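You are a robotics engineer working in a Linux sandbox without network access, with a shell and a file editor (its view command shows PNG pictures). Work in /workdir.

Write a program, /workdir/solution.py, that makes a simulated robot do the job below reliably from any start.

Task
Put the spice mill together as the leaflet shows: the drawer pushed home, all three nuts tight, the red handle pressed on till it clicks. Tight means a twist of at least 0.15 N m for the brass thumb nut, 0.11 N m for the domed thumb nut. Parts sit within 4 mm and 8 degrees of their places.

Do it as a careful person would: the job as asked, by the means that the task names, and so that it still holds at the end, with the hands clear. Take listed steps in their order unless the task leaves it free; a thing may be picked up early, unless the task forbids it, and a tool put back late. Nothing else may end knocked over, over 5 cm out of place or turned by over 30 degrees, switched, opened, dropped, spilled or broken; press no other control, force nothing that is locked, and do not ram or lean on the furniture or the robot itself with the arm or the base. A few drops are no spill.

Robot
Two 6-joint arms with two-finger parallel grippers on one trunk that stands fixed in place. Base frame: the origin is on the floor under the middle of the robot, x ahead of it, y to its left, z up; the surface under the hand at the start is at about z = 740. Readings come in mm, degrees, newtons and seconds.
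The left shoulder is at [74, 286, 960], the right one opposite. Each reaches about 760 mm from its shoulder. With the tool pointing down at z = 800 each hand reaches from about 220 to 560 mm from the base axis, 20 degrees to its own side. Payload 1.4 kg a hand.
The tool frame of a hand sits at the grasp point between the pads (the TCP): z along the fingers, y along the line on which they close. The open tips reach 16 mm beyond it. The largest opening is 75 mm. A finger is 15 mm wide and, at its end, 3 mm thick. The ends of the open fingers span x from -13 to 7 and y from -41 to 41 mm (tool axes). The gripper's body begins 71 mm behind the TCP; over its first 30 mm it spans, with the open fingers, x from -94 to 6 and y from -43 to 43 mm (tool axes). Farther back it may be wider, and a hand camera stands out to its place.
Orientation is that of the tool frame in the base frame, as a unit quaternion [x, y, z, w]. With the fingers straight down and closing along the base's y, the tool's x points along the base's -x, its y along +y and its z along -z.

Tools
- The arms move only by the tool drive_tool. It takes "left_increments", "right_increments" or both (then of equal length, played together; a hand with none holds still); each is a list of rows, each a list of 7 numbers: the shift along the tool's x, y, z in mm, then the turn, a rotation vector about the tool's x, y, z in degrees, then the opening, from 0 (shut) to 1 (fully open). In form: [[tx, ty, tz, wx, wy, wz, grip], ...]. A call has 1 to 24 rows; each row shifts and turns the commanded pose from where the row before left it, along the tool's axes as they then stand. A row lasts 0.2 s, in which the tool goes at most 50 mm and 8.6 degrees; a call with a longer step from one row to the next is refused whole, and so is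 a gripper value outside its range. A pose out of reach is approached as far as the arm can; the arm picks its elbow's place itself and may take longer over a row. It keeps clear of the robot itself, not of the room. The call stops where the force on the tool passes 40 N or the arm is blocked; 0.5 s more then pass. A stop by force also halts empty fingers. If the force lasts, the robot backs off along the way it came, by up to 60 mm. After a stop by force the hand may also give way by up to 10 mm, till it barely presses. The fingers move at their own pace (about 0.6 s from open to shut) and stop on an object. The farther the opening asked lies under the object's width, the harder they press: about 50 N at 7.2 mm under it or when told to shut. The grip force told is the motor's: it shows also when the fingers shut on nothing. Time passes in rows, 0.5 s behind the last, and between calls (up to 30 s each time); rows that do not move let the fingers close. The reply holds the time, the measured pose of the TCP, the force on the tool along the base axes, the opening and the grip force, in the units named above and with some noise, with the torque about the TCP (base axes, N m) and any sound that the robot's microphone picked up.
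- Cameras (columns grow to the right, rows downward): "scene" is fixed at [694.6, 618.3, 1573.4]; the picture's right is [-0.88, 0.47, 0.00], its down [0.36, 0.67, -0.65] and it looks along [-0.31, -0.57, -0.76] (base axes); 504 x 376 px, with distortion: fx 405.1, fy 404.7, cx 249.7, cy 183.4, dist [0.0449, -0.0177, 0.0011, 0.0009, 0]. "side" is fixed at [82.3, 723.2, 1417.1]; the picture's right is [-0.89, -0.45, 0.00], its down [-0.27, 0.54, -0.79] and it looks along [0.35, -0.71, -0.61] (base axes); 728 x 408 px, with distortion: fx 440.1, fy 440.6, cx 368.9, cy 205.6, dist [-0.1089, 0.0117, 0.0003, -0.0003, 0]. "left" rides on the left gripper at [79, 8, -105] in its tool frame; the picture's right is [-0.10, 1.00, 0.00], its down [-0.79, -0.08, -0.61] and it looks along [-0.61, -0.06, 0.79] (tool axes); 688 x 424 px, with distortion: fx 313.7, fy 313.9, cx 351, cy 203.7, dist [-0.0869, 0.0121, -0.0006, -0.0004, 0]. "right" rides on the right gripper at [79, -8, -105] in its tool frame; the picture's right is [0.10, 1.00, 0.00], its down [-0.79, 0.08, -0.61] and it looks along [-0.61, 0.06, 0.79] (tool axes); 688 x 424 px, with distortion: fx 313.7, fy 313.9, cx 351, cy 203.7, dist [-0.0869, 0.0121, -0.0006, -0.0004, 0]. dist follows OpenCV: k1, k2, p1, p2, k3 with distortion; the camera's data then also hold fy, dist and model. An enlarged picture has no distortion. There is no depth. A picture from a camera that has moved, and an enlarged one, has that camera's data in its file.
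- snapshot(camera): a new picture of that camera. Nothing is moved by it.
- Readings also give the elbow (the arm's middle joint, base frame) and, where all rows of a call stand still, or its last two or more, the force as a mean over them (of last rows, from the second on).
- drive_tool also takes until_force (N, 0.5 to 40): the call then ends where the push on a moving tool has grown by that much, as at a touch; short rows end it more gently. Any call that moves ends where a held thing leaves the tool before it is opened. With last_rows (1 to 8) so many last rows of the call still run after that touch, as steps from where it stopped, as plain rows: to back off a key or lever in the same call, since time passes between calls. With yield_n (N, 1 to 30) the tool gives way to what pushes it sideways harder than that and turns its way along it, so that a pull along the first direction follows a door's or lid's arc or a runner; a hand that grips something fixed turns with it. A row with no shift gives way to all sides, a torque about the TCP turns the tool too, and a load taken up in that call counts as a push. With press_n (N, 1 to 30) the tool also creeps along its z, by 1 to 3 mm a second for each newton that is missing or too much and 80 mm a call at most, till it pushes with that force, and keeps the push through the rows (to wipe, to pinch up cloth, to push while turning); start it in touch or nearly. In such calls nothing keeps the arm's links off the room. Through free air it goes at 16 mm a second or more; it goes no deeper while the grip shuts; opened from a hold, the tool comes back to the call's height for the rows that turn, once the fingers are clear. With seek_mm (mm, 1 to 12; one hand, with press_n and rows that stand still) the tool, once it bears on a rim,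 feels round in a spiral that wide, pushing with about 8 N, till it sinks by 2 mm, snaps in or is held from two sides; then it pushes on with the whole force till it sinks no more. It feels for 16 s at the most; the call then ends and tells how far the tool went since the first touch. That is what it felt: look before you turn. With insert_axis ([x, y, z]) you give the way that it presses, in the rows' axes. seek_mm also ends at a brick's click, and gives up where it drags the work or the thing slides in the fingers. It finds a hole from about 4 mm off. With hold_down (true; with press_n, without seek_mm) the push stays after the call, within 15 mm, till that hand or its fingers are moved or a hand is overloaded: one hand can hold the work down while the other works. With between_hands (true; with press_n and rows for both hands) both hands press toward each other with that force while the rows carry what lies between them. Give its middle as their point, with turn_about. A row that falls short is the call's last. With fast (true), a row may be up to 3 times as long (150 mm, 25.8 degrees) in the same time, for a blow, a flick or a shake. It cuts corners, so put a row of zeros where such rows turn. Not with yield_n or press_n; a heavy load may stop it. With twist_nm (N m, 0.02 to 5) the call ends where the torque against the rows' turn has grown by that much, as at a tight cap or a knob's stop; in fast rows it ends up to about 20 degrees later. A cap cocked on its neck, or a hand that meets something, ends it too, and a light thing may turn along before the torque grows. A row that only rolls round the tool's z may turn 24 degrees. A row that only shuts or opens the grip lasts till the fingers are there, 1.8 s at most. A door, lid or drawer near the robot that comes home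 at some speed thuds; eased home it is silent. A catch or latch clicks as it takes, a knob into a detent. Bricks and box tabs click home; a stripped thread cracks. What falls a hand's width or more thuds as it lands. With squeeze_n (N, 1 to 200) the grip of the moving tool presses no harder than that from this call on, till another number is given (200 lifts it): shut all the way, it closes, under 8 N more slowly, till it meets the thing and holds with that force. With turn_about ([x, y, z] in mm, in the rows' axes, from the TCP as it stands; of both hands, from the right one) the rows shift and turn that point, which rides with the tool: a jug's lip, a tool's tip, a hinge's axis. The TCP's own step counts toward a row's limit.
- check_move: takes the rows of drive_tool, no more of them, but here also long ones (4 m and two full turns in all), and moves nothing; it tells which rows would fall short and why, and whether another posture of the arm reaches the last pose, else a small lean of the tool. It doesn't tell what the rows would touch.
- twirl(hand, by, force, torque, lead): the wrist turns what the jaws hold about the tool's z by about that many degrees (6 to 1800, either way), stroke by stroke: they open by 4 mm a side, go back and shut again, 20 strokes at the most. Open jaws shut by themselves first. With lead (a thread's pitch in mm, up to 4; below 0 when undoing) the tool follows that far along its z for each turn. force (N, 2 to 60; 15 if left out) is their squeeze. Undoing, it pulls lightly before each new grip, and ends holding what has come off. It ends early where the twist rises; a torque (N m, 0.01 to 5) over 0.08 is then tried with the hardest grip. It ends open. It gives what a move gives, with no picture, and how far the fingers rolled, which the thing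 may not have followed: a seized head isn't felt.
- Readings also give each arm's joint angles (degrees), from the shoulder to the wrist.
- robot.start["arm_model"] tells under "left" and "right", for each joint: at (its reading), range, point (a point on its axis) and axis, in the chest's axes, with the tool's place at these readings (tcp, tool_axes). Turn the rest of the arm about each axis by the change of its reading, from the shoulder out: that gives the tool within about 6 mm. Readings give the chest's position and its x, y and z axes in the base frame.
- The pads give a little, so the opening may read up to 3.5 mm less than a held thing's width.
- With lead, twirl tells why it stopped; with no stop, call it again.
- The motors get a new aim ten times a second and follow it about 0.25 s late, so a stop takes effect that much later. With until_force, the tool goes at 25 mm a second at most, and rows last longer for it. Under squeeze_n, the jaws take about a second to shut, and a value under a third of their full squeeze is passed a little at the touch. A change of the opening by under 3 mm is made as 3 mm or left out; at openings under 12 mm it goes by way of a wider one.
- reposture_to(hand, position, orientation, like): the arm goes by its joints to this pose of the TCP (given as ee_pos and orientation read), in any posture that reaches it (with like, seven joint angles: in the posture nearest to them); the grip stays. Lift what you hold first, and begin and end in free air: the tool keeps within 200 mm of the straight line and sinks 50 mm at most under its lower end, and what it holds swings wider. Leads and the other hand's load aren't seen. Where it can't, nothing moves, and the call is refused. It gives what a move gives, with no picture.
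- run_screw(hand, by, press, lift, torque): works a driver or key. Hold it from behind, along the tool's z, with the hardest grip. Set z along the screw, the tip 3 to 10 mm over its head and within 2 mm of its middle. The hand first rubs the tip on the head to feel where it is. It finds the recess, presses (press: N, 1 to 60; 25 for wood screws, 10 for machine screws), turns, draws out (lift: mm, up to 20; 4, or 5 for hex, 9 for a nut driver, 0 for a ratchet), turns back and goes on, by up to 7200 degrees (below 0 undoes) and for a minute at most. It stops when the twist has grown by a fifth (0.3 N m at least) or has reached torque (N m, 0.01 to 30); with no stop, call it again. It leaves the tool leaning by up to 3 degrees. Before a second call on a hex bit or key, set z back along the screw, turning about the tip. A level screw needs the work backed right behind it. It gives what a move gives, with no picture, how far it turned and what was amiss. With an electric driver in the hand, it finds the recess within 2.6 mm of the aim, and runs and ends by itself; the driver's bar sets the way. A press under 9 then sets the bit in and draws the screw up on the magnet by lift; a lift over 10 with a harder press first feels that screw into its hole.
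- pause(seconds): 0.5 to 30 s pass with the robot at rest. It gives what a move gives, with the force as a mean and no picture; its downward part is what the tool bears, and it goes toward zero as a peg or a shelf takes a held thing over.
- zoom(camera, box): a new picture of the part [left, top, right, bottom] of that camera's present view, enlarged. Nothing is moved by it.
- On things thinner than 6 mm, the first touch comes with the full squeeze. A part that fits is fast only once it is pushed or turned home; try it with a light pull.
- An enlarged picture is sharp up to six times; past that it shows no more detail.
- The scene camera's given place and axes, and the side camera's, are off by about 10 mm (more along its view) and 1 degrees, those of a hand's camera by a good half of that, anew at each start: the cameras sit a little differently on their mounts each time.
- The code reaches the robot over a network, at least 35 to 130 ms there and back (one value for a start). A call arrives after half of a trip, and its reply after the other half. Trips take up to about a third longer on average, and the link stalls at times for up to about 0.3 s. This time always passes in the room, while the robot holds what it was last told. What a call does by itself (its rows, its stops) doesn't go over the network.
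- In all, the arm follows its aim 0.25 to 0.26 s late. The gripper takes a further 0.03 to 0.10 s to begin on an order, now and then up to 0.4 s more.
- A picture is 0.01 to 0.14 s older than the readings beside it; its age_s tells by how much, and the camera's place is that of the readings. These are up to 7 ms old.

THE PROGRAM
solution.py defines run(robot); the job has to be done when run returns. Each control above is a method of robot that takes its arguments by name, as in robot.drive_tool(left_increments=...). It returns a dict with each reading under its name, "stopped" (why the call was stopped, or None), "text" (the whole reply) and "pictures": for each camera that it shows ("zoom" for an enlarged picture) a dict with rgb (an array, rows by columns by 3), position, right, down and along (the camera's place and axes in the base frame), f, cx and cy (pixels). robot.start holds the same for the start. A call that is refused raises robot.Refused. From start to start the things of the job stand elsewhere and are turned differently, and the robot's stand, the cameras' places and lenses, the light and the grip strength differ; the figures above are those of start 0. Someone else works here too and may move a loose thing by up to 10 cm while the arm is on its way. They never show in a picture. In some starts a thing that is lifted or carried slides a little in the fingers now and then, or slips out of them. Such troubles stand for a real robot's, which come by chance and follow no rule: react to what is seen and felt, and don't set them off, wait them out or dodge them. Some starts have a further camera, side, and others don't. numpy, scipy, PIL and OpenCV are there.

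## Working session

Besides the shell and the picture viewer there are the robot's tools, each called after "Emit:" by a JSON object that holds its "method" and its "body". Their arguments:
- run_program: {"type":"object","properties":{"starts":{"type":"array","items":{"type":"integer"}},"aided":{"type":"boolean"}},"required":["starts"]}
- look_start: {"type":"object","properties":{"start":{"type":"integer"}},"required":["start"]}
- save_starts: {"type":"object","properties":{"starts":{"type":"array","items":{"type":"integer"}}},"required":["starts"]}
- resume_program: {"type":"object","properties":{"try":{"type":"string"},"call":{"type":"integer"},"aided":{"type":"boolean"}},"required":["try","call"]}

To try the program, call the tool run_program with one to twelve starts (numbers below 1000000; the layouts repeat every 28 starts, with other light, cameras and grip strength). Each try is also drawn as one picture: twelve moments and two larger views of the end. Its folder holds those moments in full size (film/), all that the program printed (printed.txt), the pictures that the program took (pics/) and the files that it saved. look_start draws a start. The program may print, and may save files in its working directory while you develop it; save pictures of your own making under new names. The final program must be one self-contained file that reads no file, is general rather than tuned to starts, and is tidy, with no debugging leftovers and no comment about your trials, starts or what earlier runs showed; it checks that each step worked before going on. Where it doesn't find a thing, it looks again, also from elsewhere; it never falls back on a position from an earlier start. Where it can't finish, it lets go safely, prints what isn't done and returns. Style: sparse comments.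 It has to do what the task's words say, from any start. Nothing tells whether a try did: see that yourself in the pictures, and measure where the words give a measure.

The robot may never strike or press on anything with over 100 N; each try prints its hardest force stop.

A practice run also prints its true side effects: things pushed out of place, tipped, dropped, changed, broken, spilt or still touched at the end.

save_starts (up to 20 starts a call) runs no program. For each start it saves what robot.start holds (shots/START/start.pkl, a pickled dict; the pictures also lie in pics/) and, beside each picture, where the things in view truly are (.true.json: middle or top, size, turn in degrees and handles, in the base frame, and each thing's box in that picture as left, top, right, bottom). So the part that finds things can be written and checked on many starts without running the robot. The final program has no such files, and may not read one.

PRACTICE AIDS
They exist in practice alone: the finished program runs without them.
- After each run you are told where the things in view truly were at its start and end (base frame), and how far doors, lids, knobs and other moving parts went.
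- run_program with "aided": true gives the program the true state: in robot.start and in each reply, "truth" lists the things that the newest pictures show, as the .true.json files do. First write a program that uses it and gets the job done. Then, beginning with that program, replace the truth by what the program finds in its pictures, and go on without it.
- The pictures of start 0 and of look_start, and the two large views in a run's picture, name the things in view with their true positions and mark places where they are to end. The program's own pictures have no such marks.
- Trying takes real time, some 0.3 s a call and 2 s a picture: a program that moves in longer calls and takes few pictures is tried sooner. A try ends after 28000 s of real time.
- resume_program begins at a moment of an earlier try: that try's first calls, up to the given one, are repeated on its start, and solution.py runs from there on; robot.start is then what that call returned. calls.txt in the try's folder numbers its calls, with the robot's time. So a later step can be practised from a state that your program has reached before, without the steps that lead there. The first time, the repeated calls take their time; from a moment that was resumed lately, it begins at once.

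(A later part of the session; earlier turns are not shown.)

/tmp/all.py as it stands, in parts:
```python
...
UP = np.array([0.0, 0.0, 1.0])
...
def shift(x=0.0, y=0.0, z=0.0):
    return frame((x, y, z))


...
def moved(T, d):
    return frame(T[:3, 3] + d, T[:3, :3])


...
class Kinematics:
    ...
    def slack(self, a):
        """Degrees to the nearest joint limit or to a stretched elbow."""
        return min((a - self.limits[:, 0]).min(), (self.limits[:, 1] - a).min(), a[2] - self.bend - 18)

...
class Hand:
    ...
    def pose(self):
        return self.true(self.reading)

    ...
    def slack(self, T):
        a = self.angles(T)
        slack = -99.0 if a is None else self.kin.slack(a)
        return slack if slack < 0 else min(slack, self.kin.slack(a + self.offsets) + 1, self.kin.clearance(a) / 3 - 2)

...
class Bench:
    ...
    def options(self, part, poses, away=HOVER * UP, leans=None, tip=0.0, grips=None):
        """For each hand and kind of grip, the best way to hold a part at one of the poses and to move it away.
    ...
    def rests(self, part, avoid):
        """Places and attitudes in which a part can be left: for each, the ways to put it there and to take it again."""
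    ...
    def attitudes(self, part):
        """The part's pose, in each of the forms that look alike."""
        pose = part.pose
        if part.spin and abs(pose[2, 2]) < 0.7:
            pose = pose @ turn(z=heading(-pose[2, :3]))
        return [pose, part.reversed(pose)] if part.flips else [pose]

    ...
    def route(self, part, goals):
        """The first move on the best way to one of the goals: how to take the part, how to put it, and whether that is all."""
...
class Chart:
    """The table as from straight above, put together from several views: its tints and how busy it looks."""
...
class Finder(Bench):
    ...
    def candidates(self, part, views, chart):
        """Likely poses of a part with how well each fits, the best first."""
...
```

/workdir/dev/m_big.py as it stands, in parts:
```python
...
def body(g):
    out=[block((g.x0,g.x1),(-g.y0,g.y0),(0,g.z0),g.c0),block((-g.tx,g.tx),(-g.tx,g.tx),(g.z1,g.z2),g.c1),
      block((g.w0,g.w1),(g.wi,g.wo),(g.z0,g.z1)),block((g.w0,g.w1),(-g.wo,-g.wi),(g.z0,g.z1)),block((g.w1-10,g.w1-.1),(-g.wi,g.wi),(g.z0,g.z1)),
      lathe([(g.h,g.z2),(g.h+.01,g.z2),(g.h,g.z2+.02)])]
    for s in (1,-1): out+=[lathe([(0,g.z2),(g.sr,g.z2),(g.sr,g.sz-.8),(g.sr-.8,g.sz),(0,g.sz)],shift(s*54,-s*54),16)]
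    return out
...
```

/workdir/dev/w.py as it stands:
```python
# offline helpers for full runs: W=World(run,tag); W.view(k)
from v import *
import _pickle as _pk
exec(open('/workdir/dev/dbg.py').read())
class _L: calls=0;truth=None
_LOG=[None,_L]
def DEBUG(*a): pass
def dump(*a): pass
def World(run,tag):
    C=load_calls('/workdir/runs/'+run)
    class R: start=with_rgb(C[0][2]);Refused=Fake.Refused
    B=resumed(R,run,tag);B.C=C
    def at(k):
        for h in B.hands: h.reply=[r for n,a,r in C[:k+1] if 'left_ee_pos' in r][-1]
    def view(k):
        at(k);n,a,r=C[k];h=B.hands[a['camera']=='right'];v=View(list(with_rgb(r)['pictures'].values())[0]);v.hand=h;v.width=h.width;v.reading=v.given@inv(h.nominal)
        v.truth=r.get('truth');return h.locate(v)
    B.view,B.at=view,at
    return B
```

View /tmp/b.png

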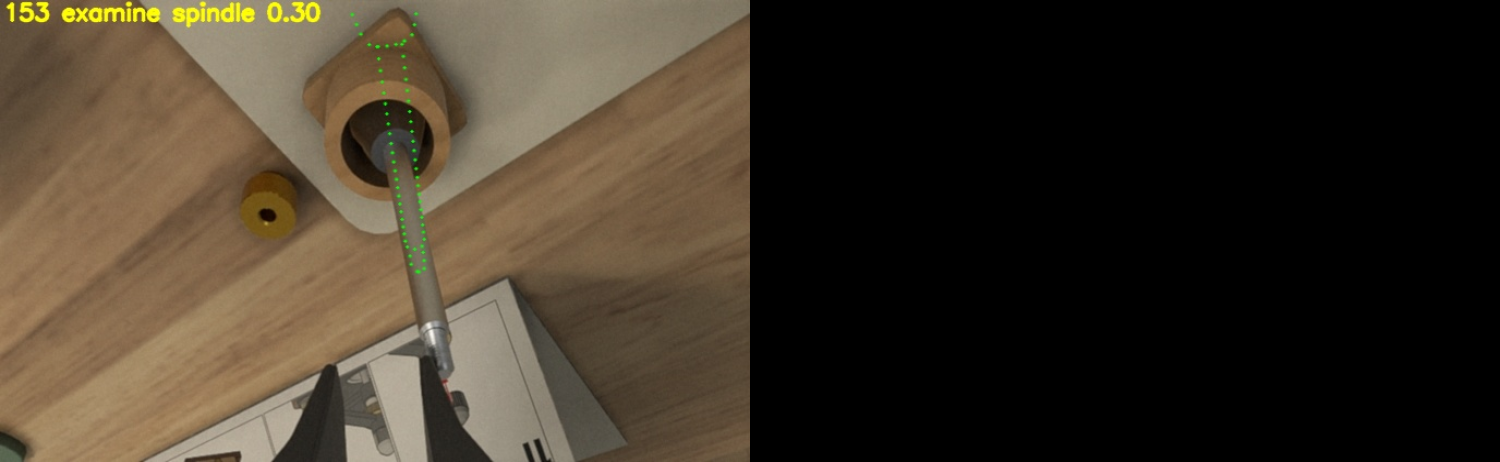

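```bash
cd /workdir/dev; export OMP_NUM_THREADS=1; cat > t16.py <<'E'
from w import *
import v as _v;_v.note=lambda *a:0
B=World('035_start21',11)
V=[B.view(k) for k in (475,477,479,481)]
p=B.parts['spacer'];p.pose=None
c=B.candidates(p,V,Chart(V));print([(s,P[:3,3],P[2,2]) for s,P in c]);p.pose=c[0][1]
here=B.options(p,B.attitudes(p));print({k:round(o.cost,1) for k,o in here.items()})
goals=B.options(p,[B.body.pose@shift(z=126)],63.6*UP);print({k:round(o.cost,1) for k,o in goals.items()})
for puts,takes in B.rests(p,[]): print(next(iter(puts.values())).pose[:3,3] if puts else None,list(puts))
print(B.route(p,goals)[2])
B=World('035_start18',17);p=B.parts['handle'];print(p.pose)
here=B.options(p,B.attitudes(p));print({k:round(o.cost,1) for k,o in here.items()})
h=B.hands[1];print(sorted([(round(h.slack(B.attitudes(p)[0]@g.pose),1),round(h.slack(moved(B.attitudes(p)[0]@g.pose,42*UP)),1),g.lean,round((B.attitudes(p)[0]@g.pose)[2,1],2),round((B.attitudes(p)[0]@g.pose)[2,2],2)) for g in p.grips if abs((B.attitudes(p)[0]@g.pose)[2,1])<.33 and (B.attitudes(p)[0]@g.pose)[2,2]<.05])[-12:])
E
python3 t16.py
```

```text
[(np.float64(0.612818402420327), array([659.54,  29.71, 747.86]), np.float64(0.0011916163461799605))]
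{}
{('right', 0): np.float64(1.8), ('right', 10): np.float64(1.8), ('right', 18): np.float64(1.9), ('left', 18): np.float64(2.0), ('right', -10): np.float64(2.0), ('left', 26): np.float64(2.1), ('right', 26): np.float64(2.1), ('right', -20): np.float64(2.2), ('left', 34): np.float64(2.3), ('right', 34): np.float64(2.4), ('left', -20): np.float64(2.5), ('left', -10): np.float64(2.5), ('left', 42): np.float64(2.7), ('right', 42): np.float64(2.8), ('left', 46): np.float64(2.8), ('left', 49): np.float64(3.1), ('right', 46): np.float64(3.0), ('left', 50): np.float64(3.1), ('right', -50): np.float64(3.5), ('right', 49): np.float64(3.2), ('right', 50): np.float64(3.3), ('left', -50): np.float64(3.8), ('left', 55): np.float64(3.4), ('right', 55): np.float64(3.6), ('left', 60): np.float64(3.6), ('right', -60): np.float64(4.5), ('left', -60): np.float64(4.9), ('right', 60): np.float64(3.9), ('left', 75): np.float64(4.7), ('right', 75): np.float64(5.4), ('left', 90): np.float64(6.1)}
[ 436.64 -115.34  742.22] [('left', 50), ('right', 50), ('right', -50), ('left', 60), ('right', 60), ('right', 10), ('right', 0), ('right', 18), ('right', -10), ('left', 26), ('right', 26), ('right', -20), ('left', 34), ('right', 34), ('left', 42), ('right', 42), ('right', 46)]
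[ 430.64 -115.34  748.05] [('right', 90), ('right', -270), ('right', 270), ('left', 270), ('right', 105), ('left', 105)]
[ 432.39 -119.58  748.05] [('right', 90), ('right', 270), ('left', 270), ('right', -270), ('right', 105), ('left', 90), ('left', -75), ('left', 75), ('right', 75)]
[ 436.64 -121.34  748.05] [('right', 270), ('right', 90), ('right', 105), ('right', 75), ('left', -60), ('right', 120), ('right', -105), ('right', -90), ('right', -120), ('left', -50), ('right', 128), ('right', 135), ('left', -75), ('right', -75)]
[ 440.88 -119.58  748.05] [('right', 270), ('right', -90), ('right', -75), ('right', -105), ('left', -60), ('right', 90), ('right', -60), ('left', -50), ('right', -50), ('right', 105), ('right', 75)]
[ 442.64 -115.34  748.05] [('right', -90), ('right', 270), ('right', -270), ('left', -270), ('right', -75), ('right', -105), ('left', -75)]
[ 440.88 -111.1   748.05] [('right', -90), ('right', -270), ('left', -270), ('right', 270), ('right', -75), ('left', -90), ('left', 105), ('left', -105), ('right', -105)]
[ 436.64 -109.34  748.05] [('right', -270), ('right', -90), ('right', -75), ('right', -105), ('right', 75), ('right', -60), ('left', 120), ('right', 90), ('left', 128), ('right', 60), ('right', -50), ('right', 55), ('right', 50), ('left', 105), ('right', 105)]
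[ 432.39 -111.1   748.05] [('right', -270), ('right', 90), ('right', 105), ('right', 75), ('left', 120), ('right', -90), ('right', 120), ('left', 128), ('right', 128), ('right', -75), ('right', -105)]
[ 436.64 -205.34  742.22] [('right', 50), ('right', -50), ('right', 60), ('left', 60), ('right', 0), ('right', 10), ('right', 18), ('right', -10), ('right', 26), ('right', -20), ('right', 34), ('right', 42), ('left', 42), ('right', 46)]
[ 430.64 -205.34  748.05] [('right', 90), ('right', -270), ('right', 270), ('right', 75), ('left', 270)]
[ 432.39 -209.58  748.05] [('right', 90), ('right', 270), ('right', 105), ('right', 75), ('right', 120), ('right', 128), ('right', 135)]
[ 436.64 -211.34  748.05] [('right', 270), ('right', 90), ('right', 75), ('right', 105), ('right', -90), ('right', -105), ('right', -75), ('right', -120), ('right', 60), ('right', 120), ('right', 55), ('right', 128), ('right', 50), ('right', -60)]
[ 440.88 -209.58  748.05] [('right', 270), ('right', -90), ('right', -75), ('right', -105), ('right', 90)]
[ 442.64 -205.34  748.05] [('right', -90), ('right', 270), ('right', -270), ('right', -105), ('left', -270)]
[ 440.88 -201.1   748.05] [('right', -90), ('right', -270), ('right', -75), ('right', -105), ('right', -60), ('right', -50)]
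[ 436.64 -199.34  748.05] [('right', -270), ('right', -90), ('right', -105), ('right', -75), ('right', 90), ('right', 75), ('right', 105), ('right', 60), ('right', -120), ('right', -60), ('right', 55), ('right', 50), ('right', -50), ('right', 120)]
[ 432.39 -201.1   748.05] [('right', -270), ('right', 90), ('right', 105), ('right', 75), ('right', -90)]
[286.64 -10.34 752.22] [('left', 50), ('left', -50), ('right', -50), ('right', 50), ('left', 60), ('right', 0), ('right', -10), ('left', 10), ('right', 10), ('left', -10), ('left', 18), ('right', -20), ('left', 0), ('left', -20), ('left', 26), ('right', 18), ('left', 34), ('right', 26), ('right', 34), ('left', 42), ('left', 46)]
[280.64 -10.34 758.05] [('right', -270), ('left', 270), ('right', 75), ('left', 75), ('right', 90), ('left', 90), ('right', 60), ('left', 60)]
[282.39 -14.58 758.05] [('right', 90), ('left', 270), ('right', 75), ('right', 270), ('left', 75), ('left', 90), ('left', 60), ('right', -270), ('left', -75), ('left', 55), ('left', -60), ('left', 50), ('left', -50)]
[286.64 -16.34 758.05] [('right', 90), ('right', 270), ('right', 75), ('left', -75), ('left', 270), ('left', -60), ('left', -50)]
[290.88 -14.58 758.05] [('right', 270), ('left', -90), ('left', 270), ('right', -90), ('left', -75), ('right', 105), ('right', -75), ('left', -270), ('right', 120), ('right', 90), ('right', -60), ('right', 75)]
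[292.64 -10.34 758.05] [('right', 270), ('left', -270), ('right', -105), ('left', -105), ('right', -90), ('left', -90), ('right', -120), ('left', -120)]
[290.88  -6.1  758.05] [('right', -90), ('left', -270), ('right', -105), ('right', -270), ('left', -105), ('left', -90), ('left', -120), ('right', 270), ('left', 120), ('left', 105), ('left', 128), ('left', 135), ('right', -75)]
[286.64  -4.34 758.05] [('right', -90), ('right', -270), ('right', -105), ('left', 105), ('left', -270), ('left', 120), ('left', 128), ('left', 135)]
[282.39  -6.1  758.05] [('right', -270), ('left', 90), ('left', -270), ('right', 90), ('left', 105), ('right', -75), ('right', 105), ('left', 270), ('right', -60), ('right', -90), ('right', 120), ('right', -105)]
[ 391.64 -295.34  742.22] [('right', 50), ('right', -50), ('right', 60), ('right', 0), ('right', 10), ('right', -10), ('right', 18), ('right', -20), ('right', 26), ('right', 34), ('right', 42), ('right', 46)]
[ 385.64 -295.34  748.05] [('right', 90), ('right', 105), ('right', 75), ('right', 270), ('right', -270), ('right', 120), ('right', 128), ('right', 135)]
[ 387.39 -299.58  748.05] [('right', 270), ('right', 90), ('right', 105), ('right', 75), ('right', 120), ('right', 60), ('right', 128)]
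[ 391.64 -301.34  748.05] [('right', 270), ('right', -90), ('right', 90), ('right', -105), ('right', 75), ('right', -75), ('right', 105), ('right', -60), ('right', 120), ('right', 128)]
[ 395.88 -299.58  748.05] [('right', -90), ('right', 270), ('right', -105)]
[ 397.64 -295.34  748.05] [('right', -90), ('right', -75), ('right', -105), ('right', -270), ('right', 270), ('right', -60), ('right', -50)]
[ 395.88 -291.1   748.05] [('right', -270), ('right', -90), ('right', -75), ('right', -105), ('right', -60), ('right', -120), ('right', -50)]
[ 391.64 -289.34  748.05] [('right', -270), ('right', 90), ('right', -90), ('right', 75), ('right', -105), ('right', 105), ('right', -75), ('right', 120), ('right', -60)]
[ 387.39 -291.1   748.05] [('right', 90), ('right', -270), ('right', 75)]
[ 481.64 -280.34  742.22] [('right', 50), ('right', -50), ('right', 60), ('right', 10), ('right', 0), ('right', 18), ('right', 26), ('right', -10), ('right', -20), ('right', 34), ('right', 42), ('right', 46)]
[ 475.64 -280.34  748.05] [('right', 90), ('right', 105), ('right', -270), ('right', 270), ('right', 120), ('right', 128)]
[ 477.39 -284.58  748.05] [('right', 270), ('right', 90), ('right', 105), ('right', 120), ('right', 128)]
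[ 481.64 -286.34  748.05] [('right', 270), ('right', 90), ('right', -90), ('right', -105), ('right', 75), ('right', 105), ('right', -75), ('right', 60), ('right', 120), ('right', 55), ('right', -60), ('right', 50), ('right', 128), ('right', -50)]
[ 485.88 -284.58  748.05] [('right', 270), ('right', -90), ('right', -75), ('right', -60)]
[ 487.64 -280.34  748.05] [('right', -90), ('right', -75), ('right', 270), ('right', -270), ('right', -60), ('right', -50)]
[ 485.88 -276.1   748.05] [('right', -270), ('right', -90), ('right', -75), ('right', -60), ('right', -50)]
[ 481.64 -274.34  748.05] [('right', -270), ('right', -90), ('right', 90), ('right', 75), ('right', -105), ('right', -75), ('right', 105), ('right', -120), ('right', -60), ('right', 120), ('right', 128), ('right', -50), ('right', 135)]
[ 477.39 -276.1   748.05] [('right', -270), ('right', 90), ('right', 105), ('right', 120), ('right', 128)]
[ 271.64 -460.34  752.22] [('right', -50), ('right', 50), ('right', 60), ('right', -60), ('right', -10), ('right', 0), ('right', -20), ('right', 10), ('right', 18), ('right', 26), ('right', 34), ('right', 42), ('right', 46), ('right', 49)]
[ 265.64 -460.34  758.05] [('right', 270), ('right', 75), ('right', 60), ('right', 55), ('right', -270), ('right', 90), ('right', 105), ('right', 120)]
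[ 267.39 -464.58  758.05] [('right', 270), ('right', 90), ('right', 75), ('right', -90), ('right', -105), ('right', 60), ('right', 105), ('right', -75), ('right', 120), ('right', -120), ('right', -60), ('right', 128), ('right', 135)]
[ 271.64 -466.34  758.05] [('right', -90), ('right', 270), ('right', -105), ('right', -75), ('right', -120), ('right', -60), ('right', 60), ('right', 75), ('right', 55), ('right', -50), ('right', 90)]
[ 275.88 -464.58  758.05] [('right', -105), ('right', 270), ('right', -270), ('right', -90), ('right', -120), ('right', -75)]
[ 277.64 -460.34  758.05] [('right', -270), ('right', -105), ('right', -120), ('right', 270), ('right', -90), ('right', -75), ('right', -60)]
[ 275.88 -456.1   758.05] [('right', -270), ('right', -90), ('right', -105), ('right', 90), ('right', 75), ('right', -120), ('right', 105), ('right', -75), ('right', -60), ('right', 60), ('right', 55), ('right', 120), ('right', 50), ('right', 49), ('right', -50), ('right', 46)]
[ 271.64 -454.34  758.05] [('right', 90), ('right', -270), ('right', 75), ('right', 105), ('right', 60), ('right', 120), ('right', 55), ('right', -120), ('right', 50), ('right', 128), ('right', -105), ('right', 135)]
[ 267.39 -456.1   758.05] [('right', 75), ('right', -270), ('right', 90), ('right', 270), ('right', 60), ('right', 55), ('right', 105)]
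False
[[  -0.     -0.86   -0.52  698.09]
 [   0.     -0.52    0.86 -489.79]
 [  -1.     -0.      0.    763.17]
 [   0.      0.      0.      1.  ]]
{}
[(np.float64(22.9), np.float64(27.3), -10, np.float64(-0.26), np.float64(-0.17)), (np.float64(23.7), np.float64(30.6), 0, np.float64(-0.26), np.float64(-0.0)), (np.float64(25.3), np.float64(27.4), 270, np.float64(0.0), np.float64(-0.31)), (np.float64(25.8), np.float64(27.7), 270, np.float64(0.0), np.float64(0.0)), (np.float64(27.2), np.float64(29.0), -20, np.float64(0.0), np.float64(-0.34)), (np.float64(28.5), np.float64(30.7), 270, np.float64(0.0), np.float64(-0.21)), (np.float64(28.6), np.float64(28.7), 270, np.float64(0.0), np.float64(-0.1)), (np.float64(28.8), np.float64(30.8), 0, np.float64(0.26), np.float64(-0.0)), (np.float64(29.2), np.float64(31.7), 0, np.float64(0.0), np.float64(-0.0)), (np.float64(32.0), np.float64(33.7), -10, np.float64(0.0), np.float64(-0.17)), (np.float64(37.2), np.float64(37.2), -10, np.float64(0.26), np.float64(-0.17)), (np.float64(38.8), np.float64(40.7), -20, np.float64(0.26), np.float64(-0.33))]
```

```bash
cd /workdir; f(){ grep -E 'sink|wiggle|above|pick|TROUBLE|load|on mill' runs/035_start$1/out.txt | grep -B$3 -m1 "$2" | sed 's/^\[\([0-9]*\) [0-9]*s\]/\1/; s/array//g; s/  */ /g' | cut -c1-90; echo; }; f 24 'washer does not' 48;  f 25 'washer is not' 16
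```

```text
167 load spindle [0.53] (([-0.04, 0.06, -0.08]), ([0.01, 0.04, 0.02]))
167 above [ 0.18 0.24 36.81]
168 sink 28 [ 1.09 0.39 27.21]
169 sink 12 [-0.39 0.34 9.8 ]
170 sink 0 [-0.32 -0.19 0.39]
174 on mill spindle 0.62 [-0.05 0.12 52.54] [ 0.12 -0.06 0.06]
180 pick hopper left 18 off [-0.05 0.68 -0.15] width 19.5
183 load hopper [0.75] (([-0.18, -0.07, -0.08]), ([ 0.05, -0.22, -0.24]))
188 load hopper [0.75] (([ 0.04, -0.04, -0.06]), ([ 0.01, -0.04, 0.07]))
188 above [ 0.4 -1.14 70.24]
192 load hopper [0.75] (([ 0.01, -0. , -0.01]), ([0.02, 0.01, 0.01]))
192 above [ 0.19 -0.07 67.3 ]
193 sink 58 [ 0.51 0.96 53.51]
194 sink 30 [-0.64 -0.16 26.99]
195 sink 17 [-1.09 -0.44 14.29]
196 sink 0 [-0.53 -0.47 0.21]
200 on mill hopper 0.62 [-0.69 0.06 76.67] [ 0.04 -0.04 -0.01]
206 pick first washer left 12 off [0.47 0.59 0.22] width 19.8
209 load first washer [0.77] (([ 0.45, -0.1 , -0.63]), ([-0.18, -0.46, 0.01]))
214 load first washer [0.79] (([ 0.11, 0.02, -0.24]), ([-0.41, 0.25, 0.09]))
214 above [-1.5 -0.26 24.94]
217 load first washer [0.78] (([ 0.05, 0. , -0.11]), ([-0.14, 0.08, 0. ]))
217 above [-0.18 0.44 24.57]
218 sink 13.7 [ 0.67 -0.82 16.43]
219 wiggle 2.5 [ 0.69 1.34 15.35] [-0.5 2.2 0.1]
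220 sink 9 [ 1.48 -0.19 15.05]
221 wiggle 2.5 [ 1.18 0.22 15.26] [-0.1 0.6 1.3]
222 sink 9 [ 1.63 -0.09 14.54]
223 wiggle 5.0 [ 0.91 0.21 14.36] [-1.3 1.5 1.5]
224 sink 9 [ 1.13 -0.53 14.22]
226 load first washer [0.79] (([ 0.08, -0.01, -0.02]), ([-0.03, -0.01, 0.02]))
229 load first washer [0.79] (([-0.03, 0.02, -0.04]), ([-0.08, 0.07, 0.01]))
229 above [-0.28 -0.26 23.9 ]
230 sink 13.7 [ 0.58 -1.27 13.79]
231 sink 9 [ 0.5 -1.49 13.27]
232 wiggle 2.5 [-0.2 -0.39 13.1 ] [-0.8 1.1 0.2]
233 sink 9 [ 0.86 -1.44 12.99]
234 wiggle 5.0 [ 0.34 0.16 13.42] [-0.2 1.2 1.4]
235 sink 9 [ 0.78 -1.14 12.7 ]
237 load first washer [0.79] (([ 0.07, -0.02, -0.01]), ([-0. , -0.01, 0.01]))
240 load first washer [0.78] (([-0.06, 0.01, -0. ]), ([-0.06, 0.05, -0. ]))
240 above [ 0.27 -0.52 24.17]
241 sink 13.7 [ 0.17 -1.47 15.17]
242 sink 9 [ 0.48 -1.15 14.68]
243 wiggle 2.5 [ 1.3 0.25 14.53] [ 1.2 -2.1 1. ]
244 sink 9 [ 0.89 -0.56 13.17]
245 wiggle 5.0 [ 0.48 0.79 13.28] [-0.5 1.8 1.4]
246 sink 9 [ 0.68 -0.7 12.96]
247 TROUBLE Trouble('the first washer does not go down') lower:2182 < stack:2197 < attempt

225 on mill first washer 0.72 [-53.77 54.1 80.13] [0.32 0.09 0.09]
233 pick second washer right 1 off [-0.08 0.18 0.14] width 19.2
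236 load second washer [0.85] (([ 0.05, -0.03, -0.19]), ([ 0.26, -0.36, 0. ]))
241 load second washer [0.83] (([ 0.07, 0.03, -0.19]), ([ 0.41, -0.1 , 0. ]))
241 above [ 1.26 0.12 24.67]
245 load second washer [0.84] (([ 0.05, 0.01, -0.08]), ([0.18, 0. , 0. ]))
245 above [ 0.92 0.15 24.27]
249 load second washer [0.83] (([ 0.02, -0. , -0.03]), ([ 0.11, 0.02, -0.01]))
249 above [ 0.13 -0.15 24.31]
250 sink 13.7 [-0.99 0.85 10.69]
251 sink 9 [0.19 0.62 7.7 ]
255 on mill second washer 0.76 [ 53.87 -54.18 81.78] [ 0.24 -0.85 -0.2 ]
259 on mill second washer 0.7 [ 53.66 -54.7 83.44] [-0.25 0.35 0.26]
259 on mill second washer 0.71 [ 53.58 -54.67 83.7 ] [-0.42 0.47 -0.02]
259 on mill second washer 0.71 [ 53.52 -54.66 84.05] [-0.18 0.07 -0.09]
259 on mill second washer 0.69 [ 53.44 -54.65 84.31] [-0.09 0.17 0.08]
259 TROUBLE Trouble('the second washer is not on its seat') check:2193 < stack:2197 < atte
```

```bash
cd /workdir; ls; wc -l src/*.py; cat mk.sh; cat sum.sh; cat dev/full.py
```

```text
__pycache__
dev
dm.py
mk.sh
mont.py
pics
runs
shots
show.sh
solution.py
src
start0
sum.sh
tt.py
   437 src/a_core.py
   113 src/b_calib.py
   173 src/c_fit.py
   168 src/d_shapes.py
   233 src/e_bench.py
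   263 src/f_find.py
   204 src/f_sight.py
   163 src/g_handle.py
   511 src/h_job.py
  2265 total
#!/bin/sh
cd /workdir; cat src/*.py dev/rec.py dev/aid.py dev/dbg.py dev/$1.py > solution.py; python3 -m py_compile solution.py
#!/bin/sh
for d in runs/$1_start*; do echo "## $d $(grep '=====' $d/out.txt | tail -1 | cut -c1-60) | $(tail -1 $d/printed.txt | cut -c1-60)"; grep -E 'TROUBLE|Error|thud|crack' $d/out.txt | sed 's/TROUBLE Trouble//; s/; the commanded.*one//; s/:[0-9]*//g; s/ < attempt//' | cut -c1-150 | head -${2:-8}; done
def run(robot):
    _pk.dump(dict(robot.start),open('start.pkl','wb'))
    robot=_LOG[1]=Recorder(robot)
    try: Assembler(robot).work()
    except Exception: note(_tb.format_exc());print('CRASH')
```

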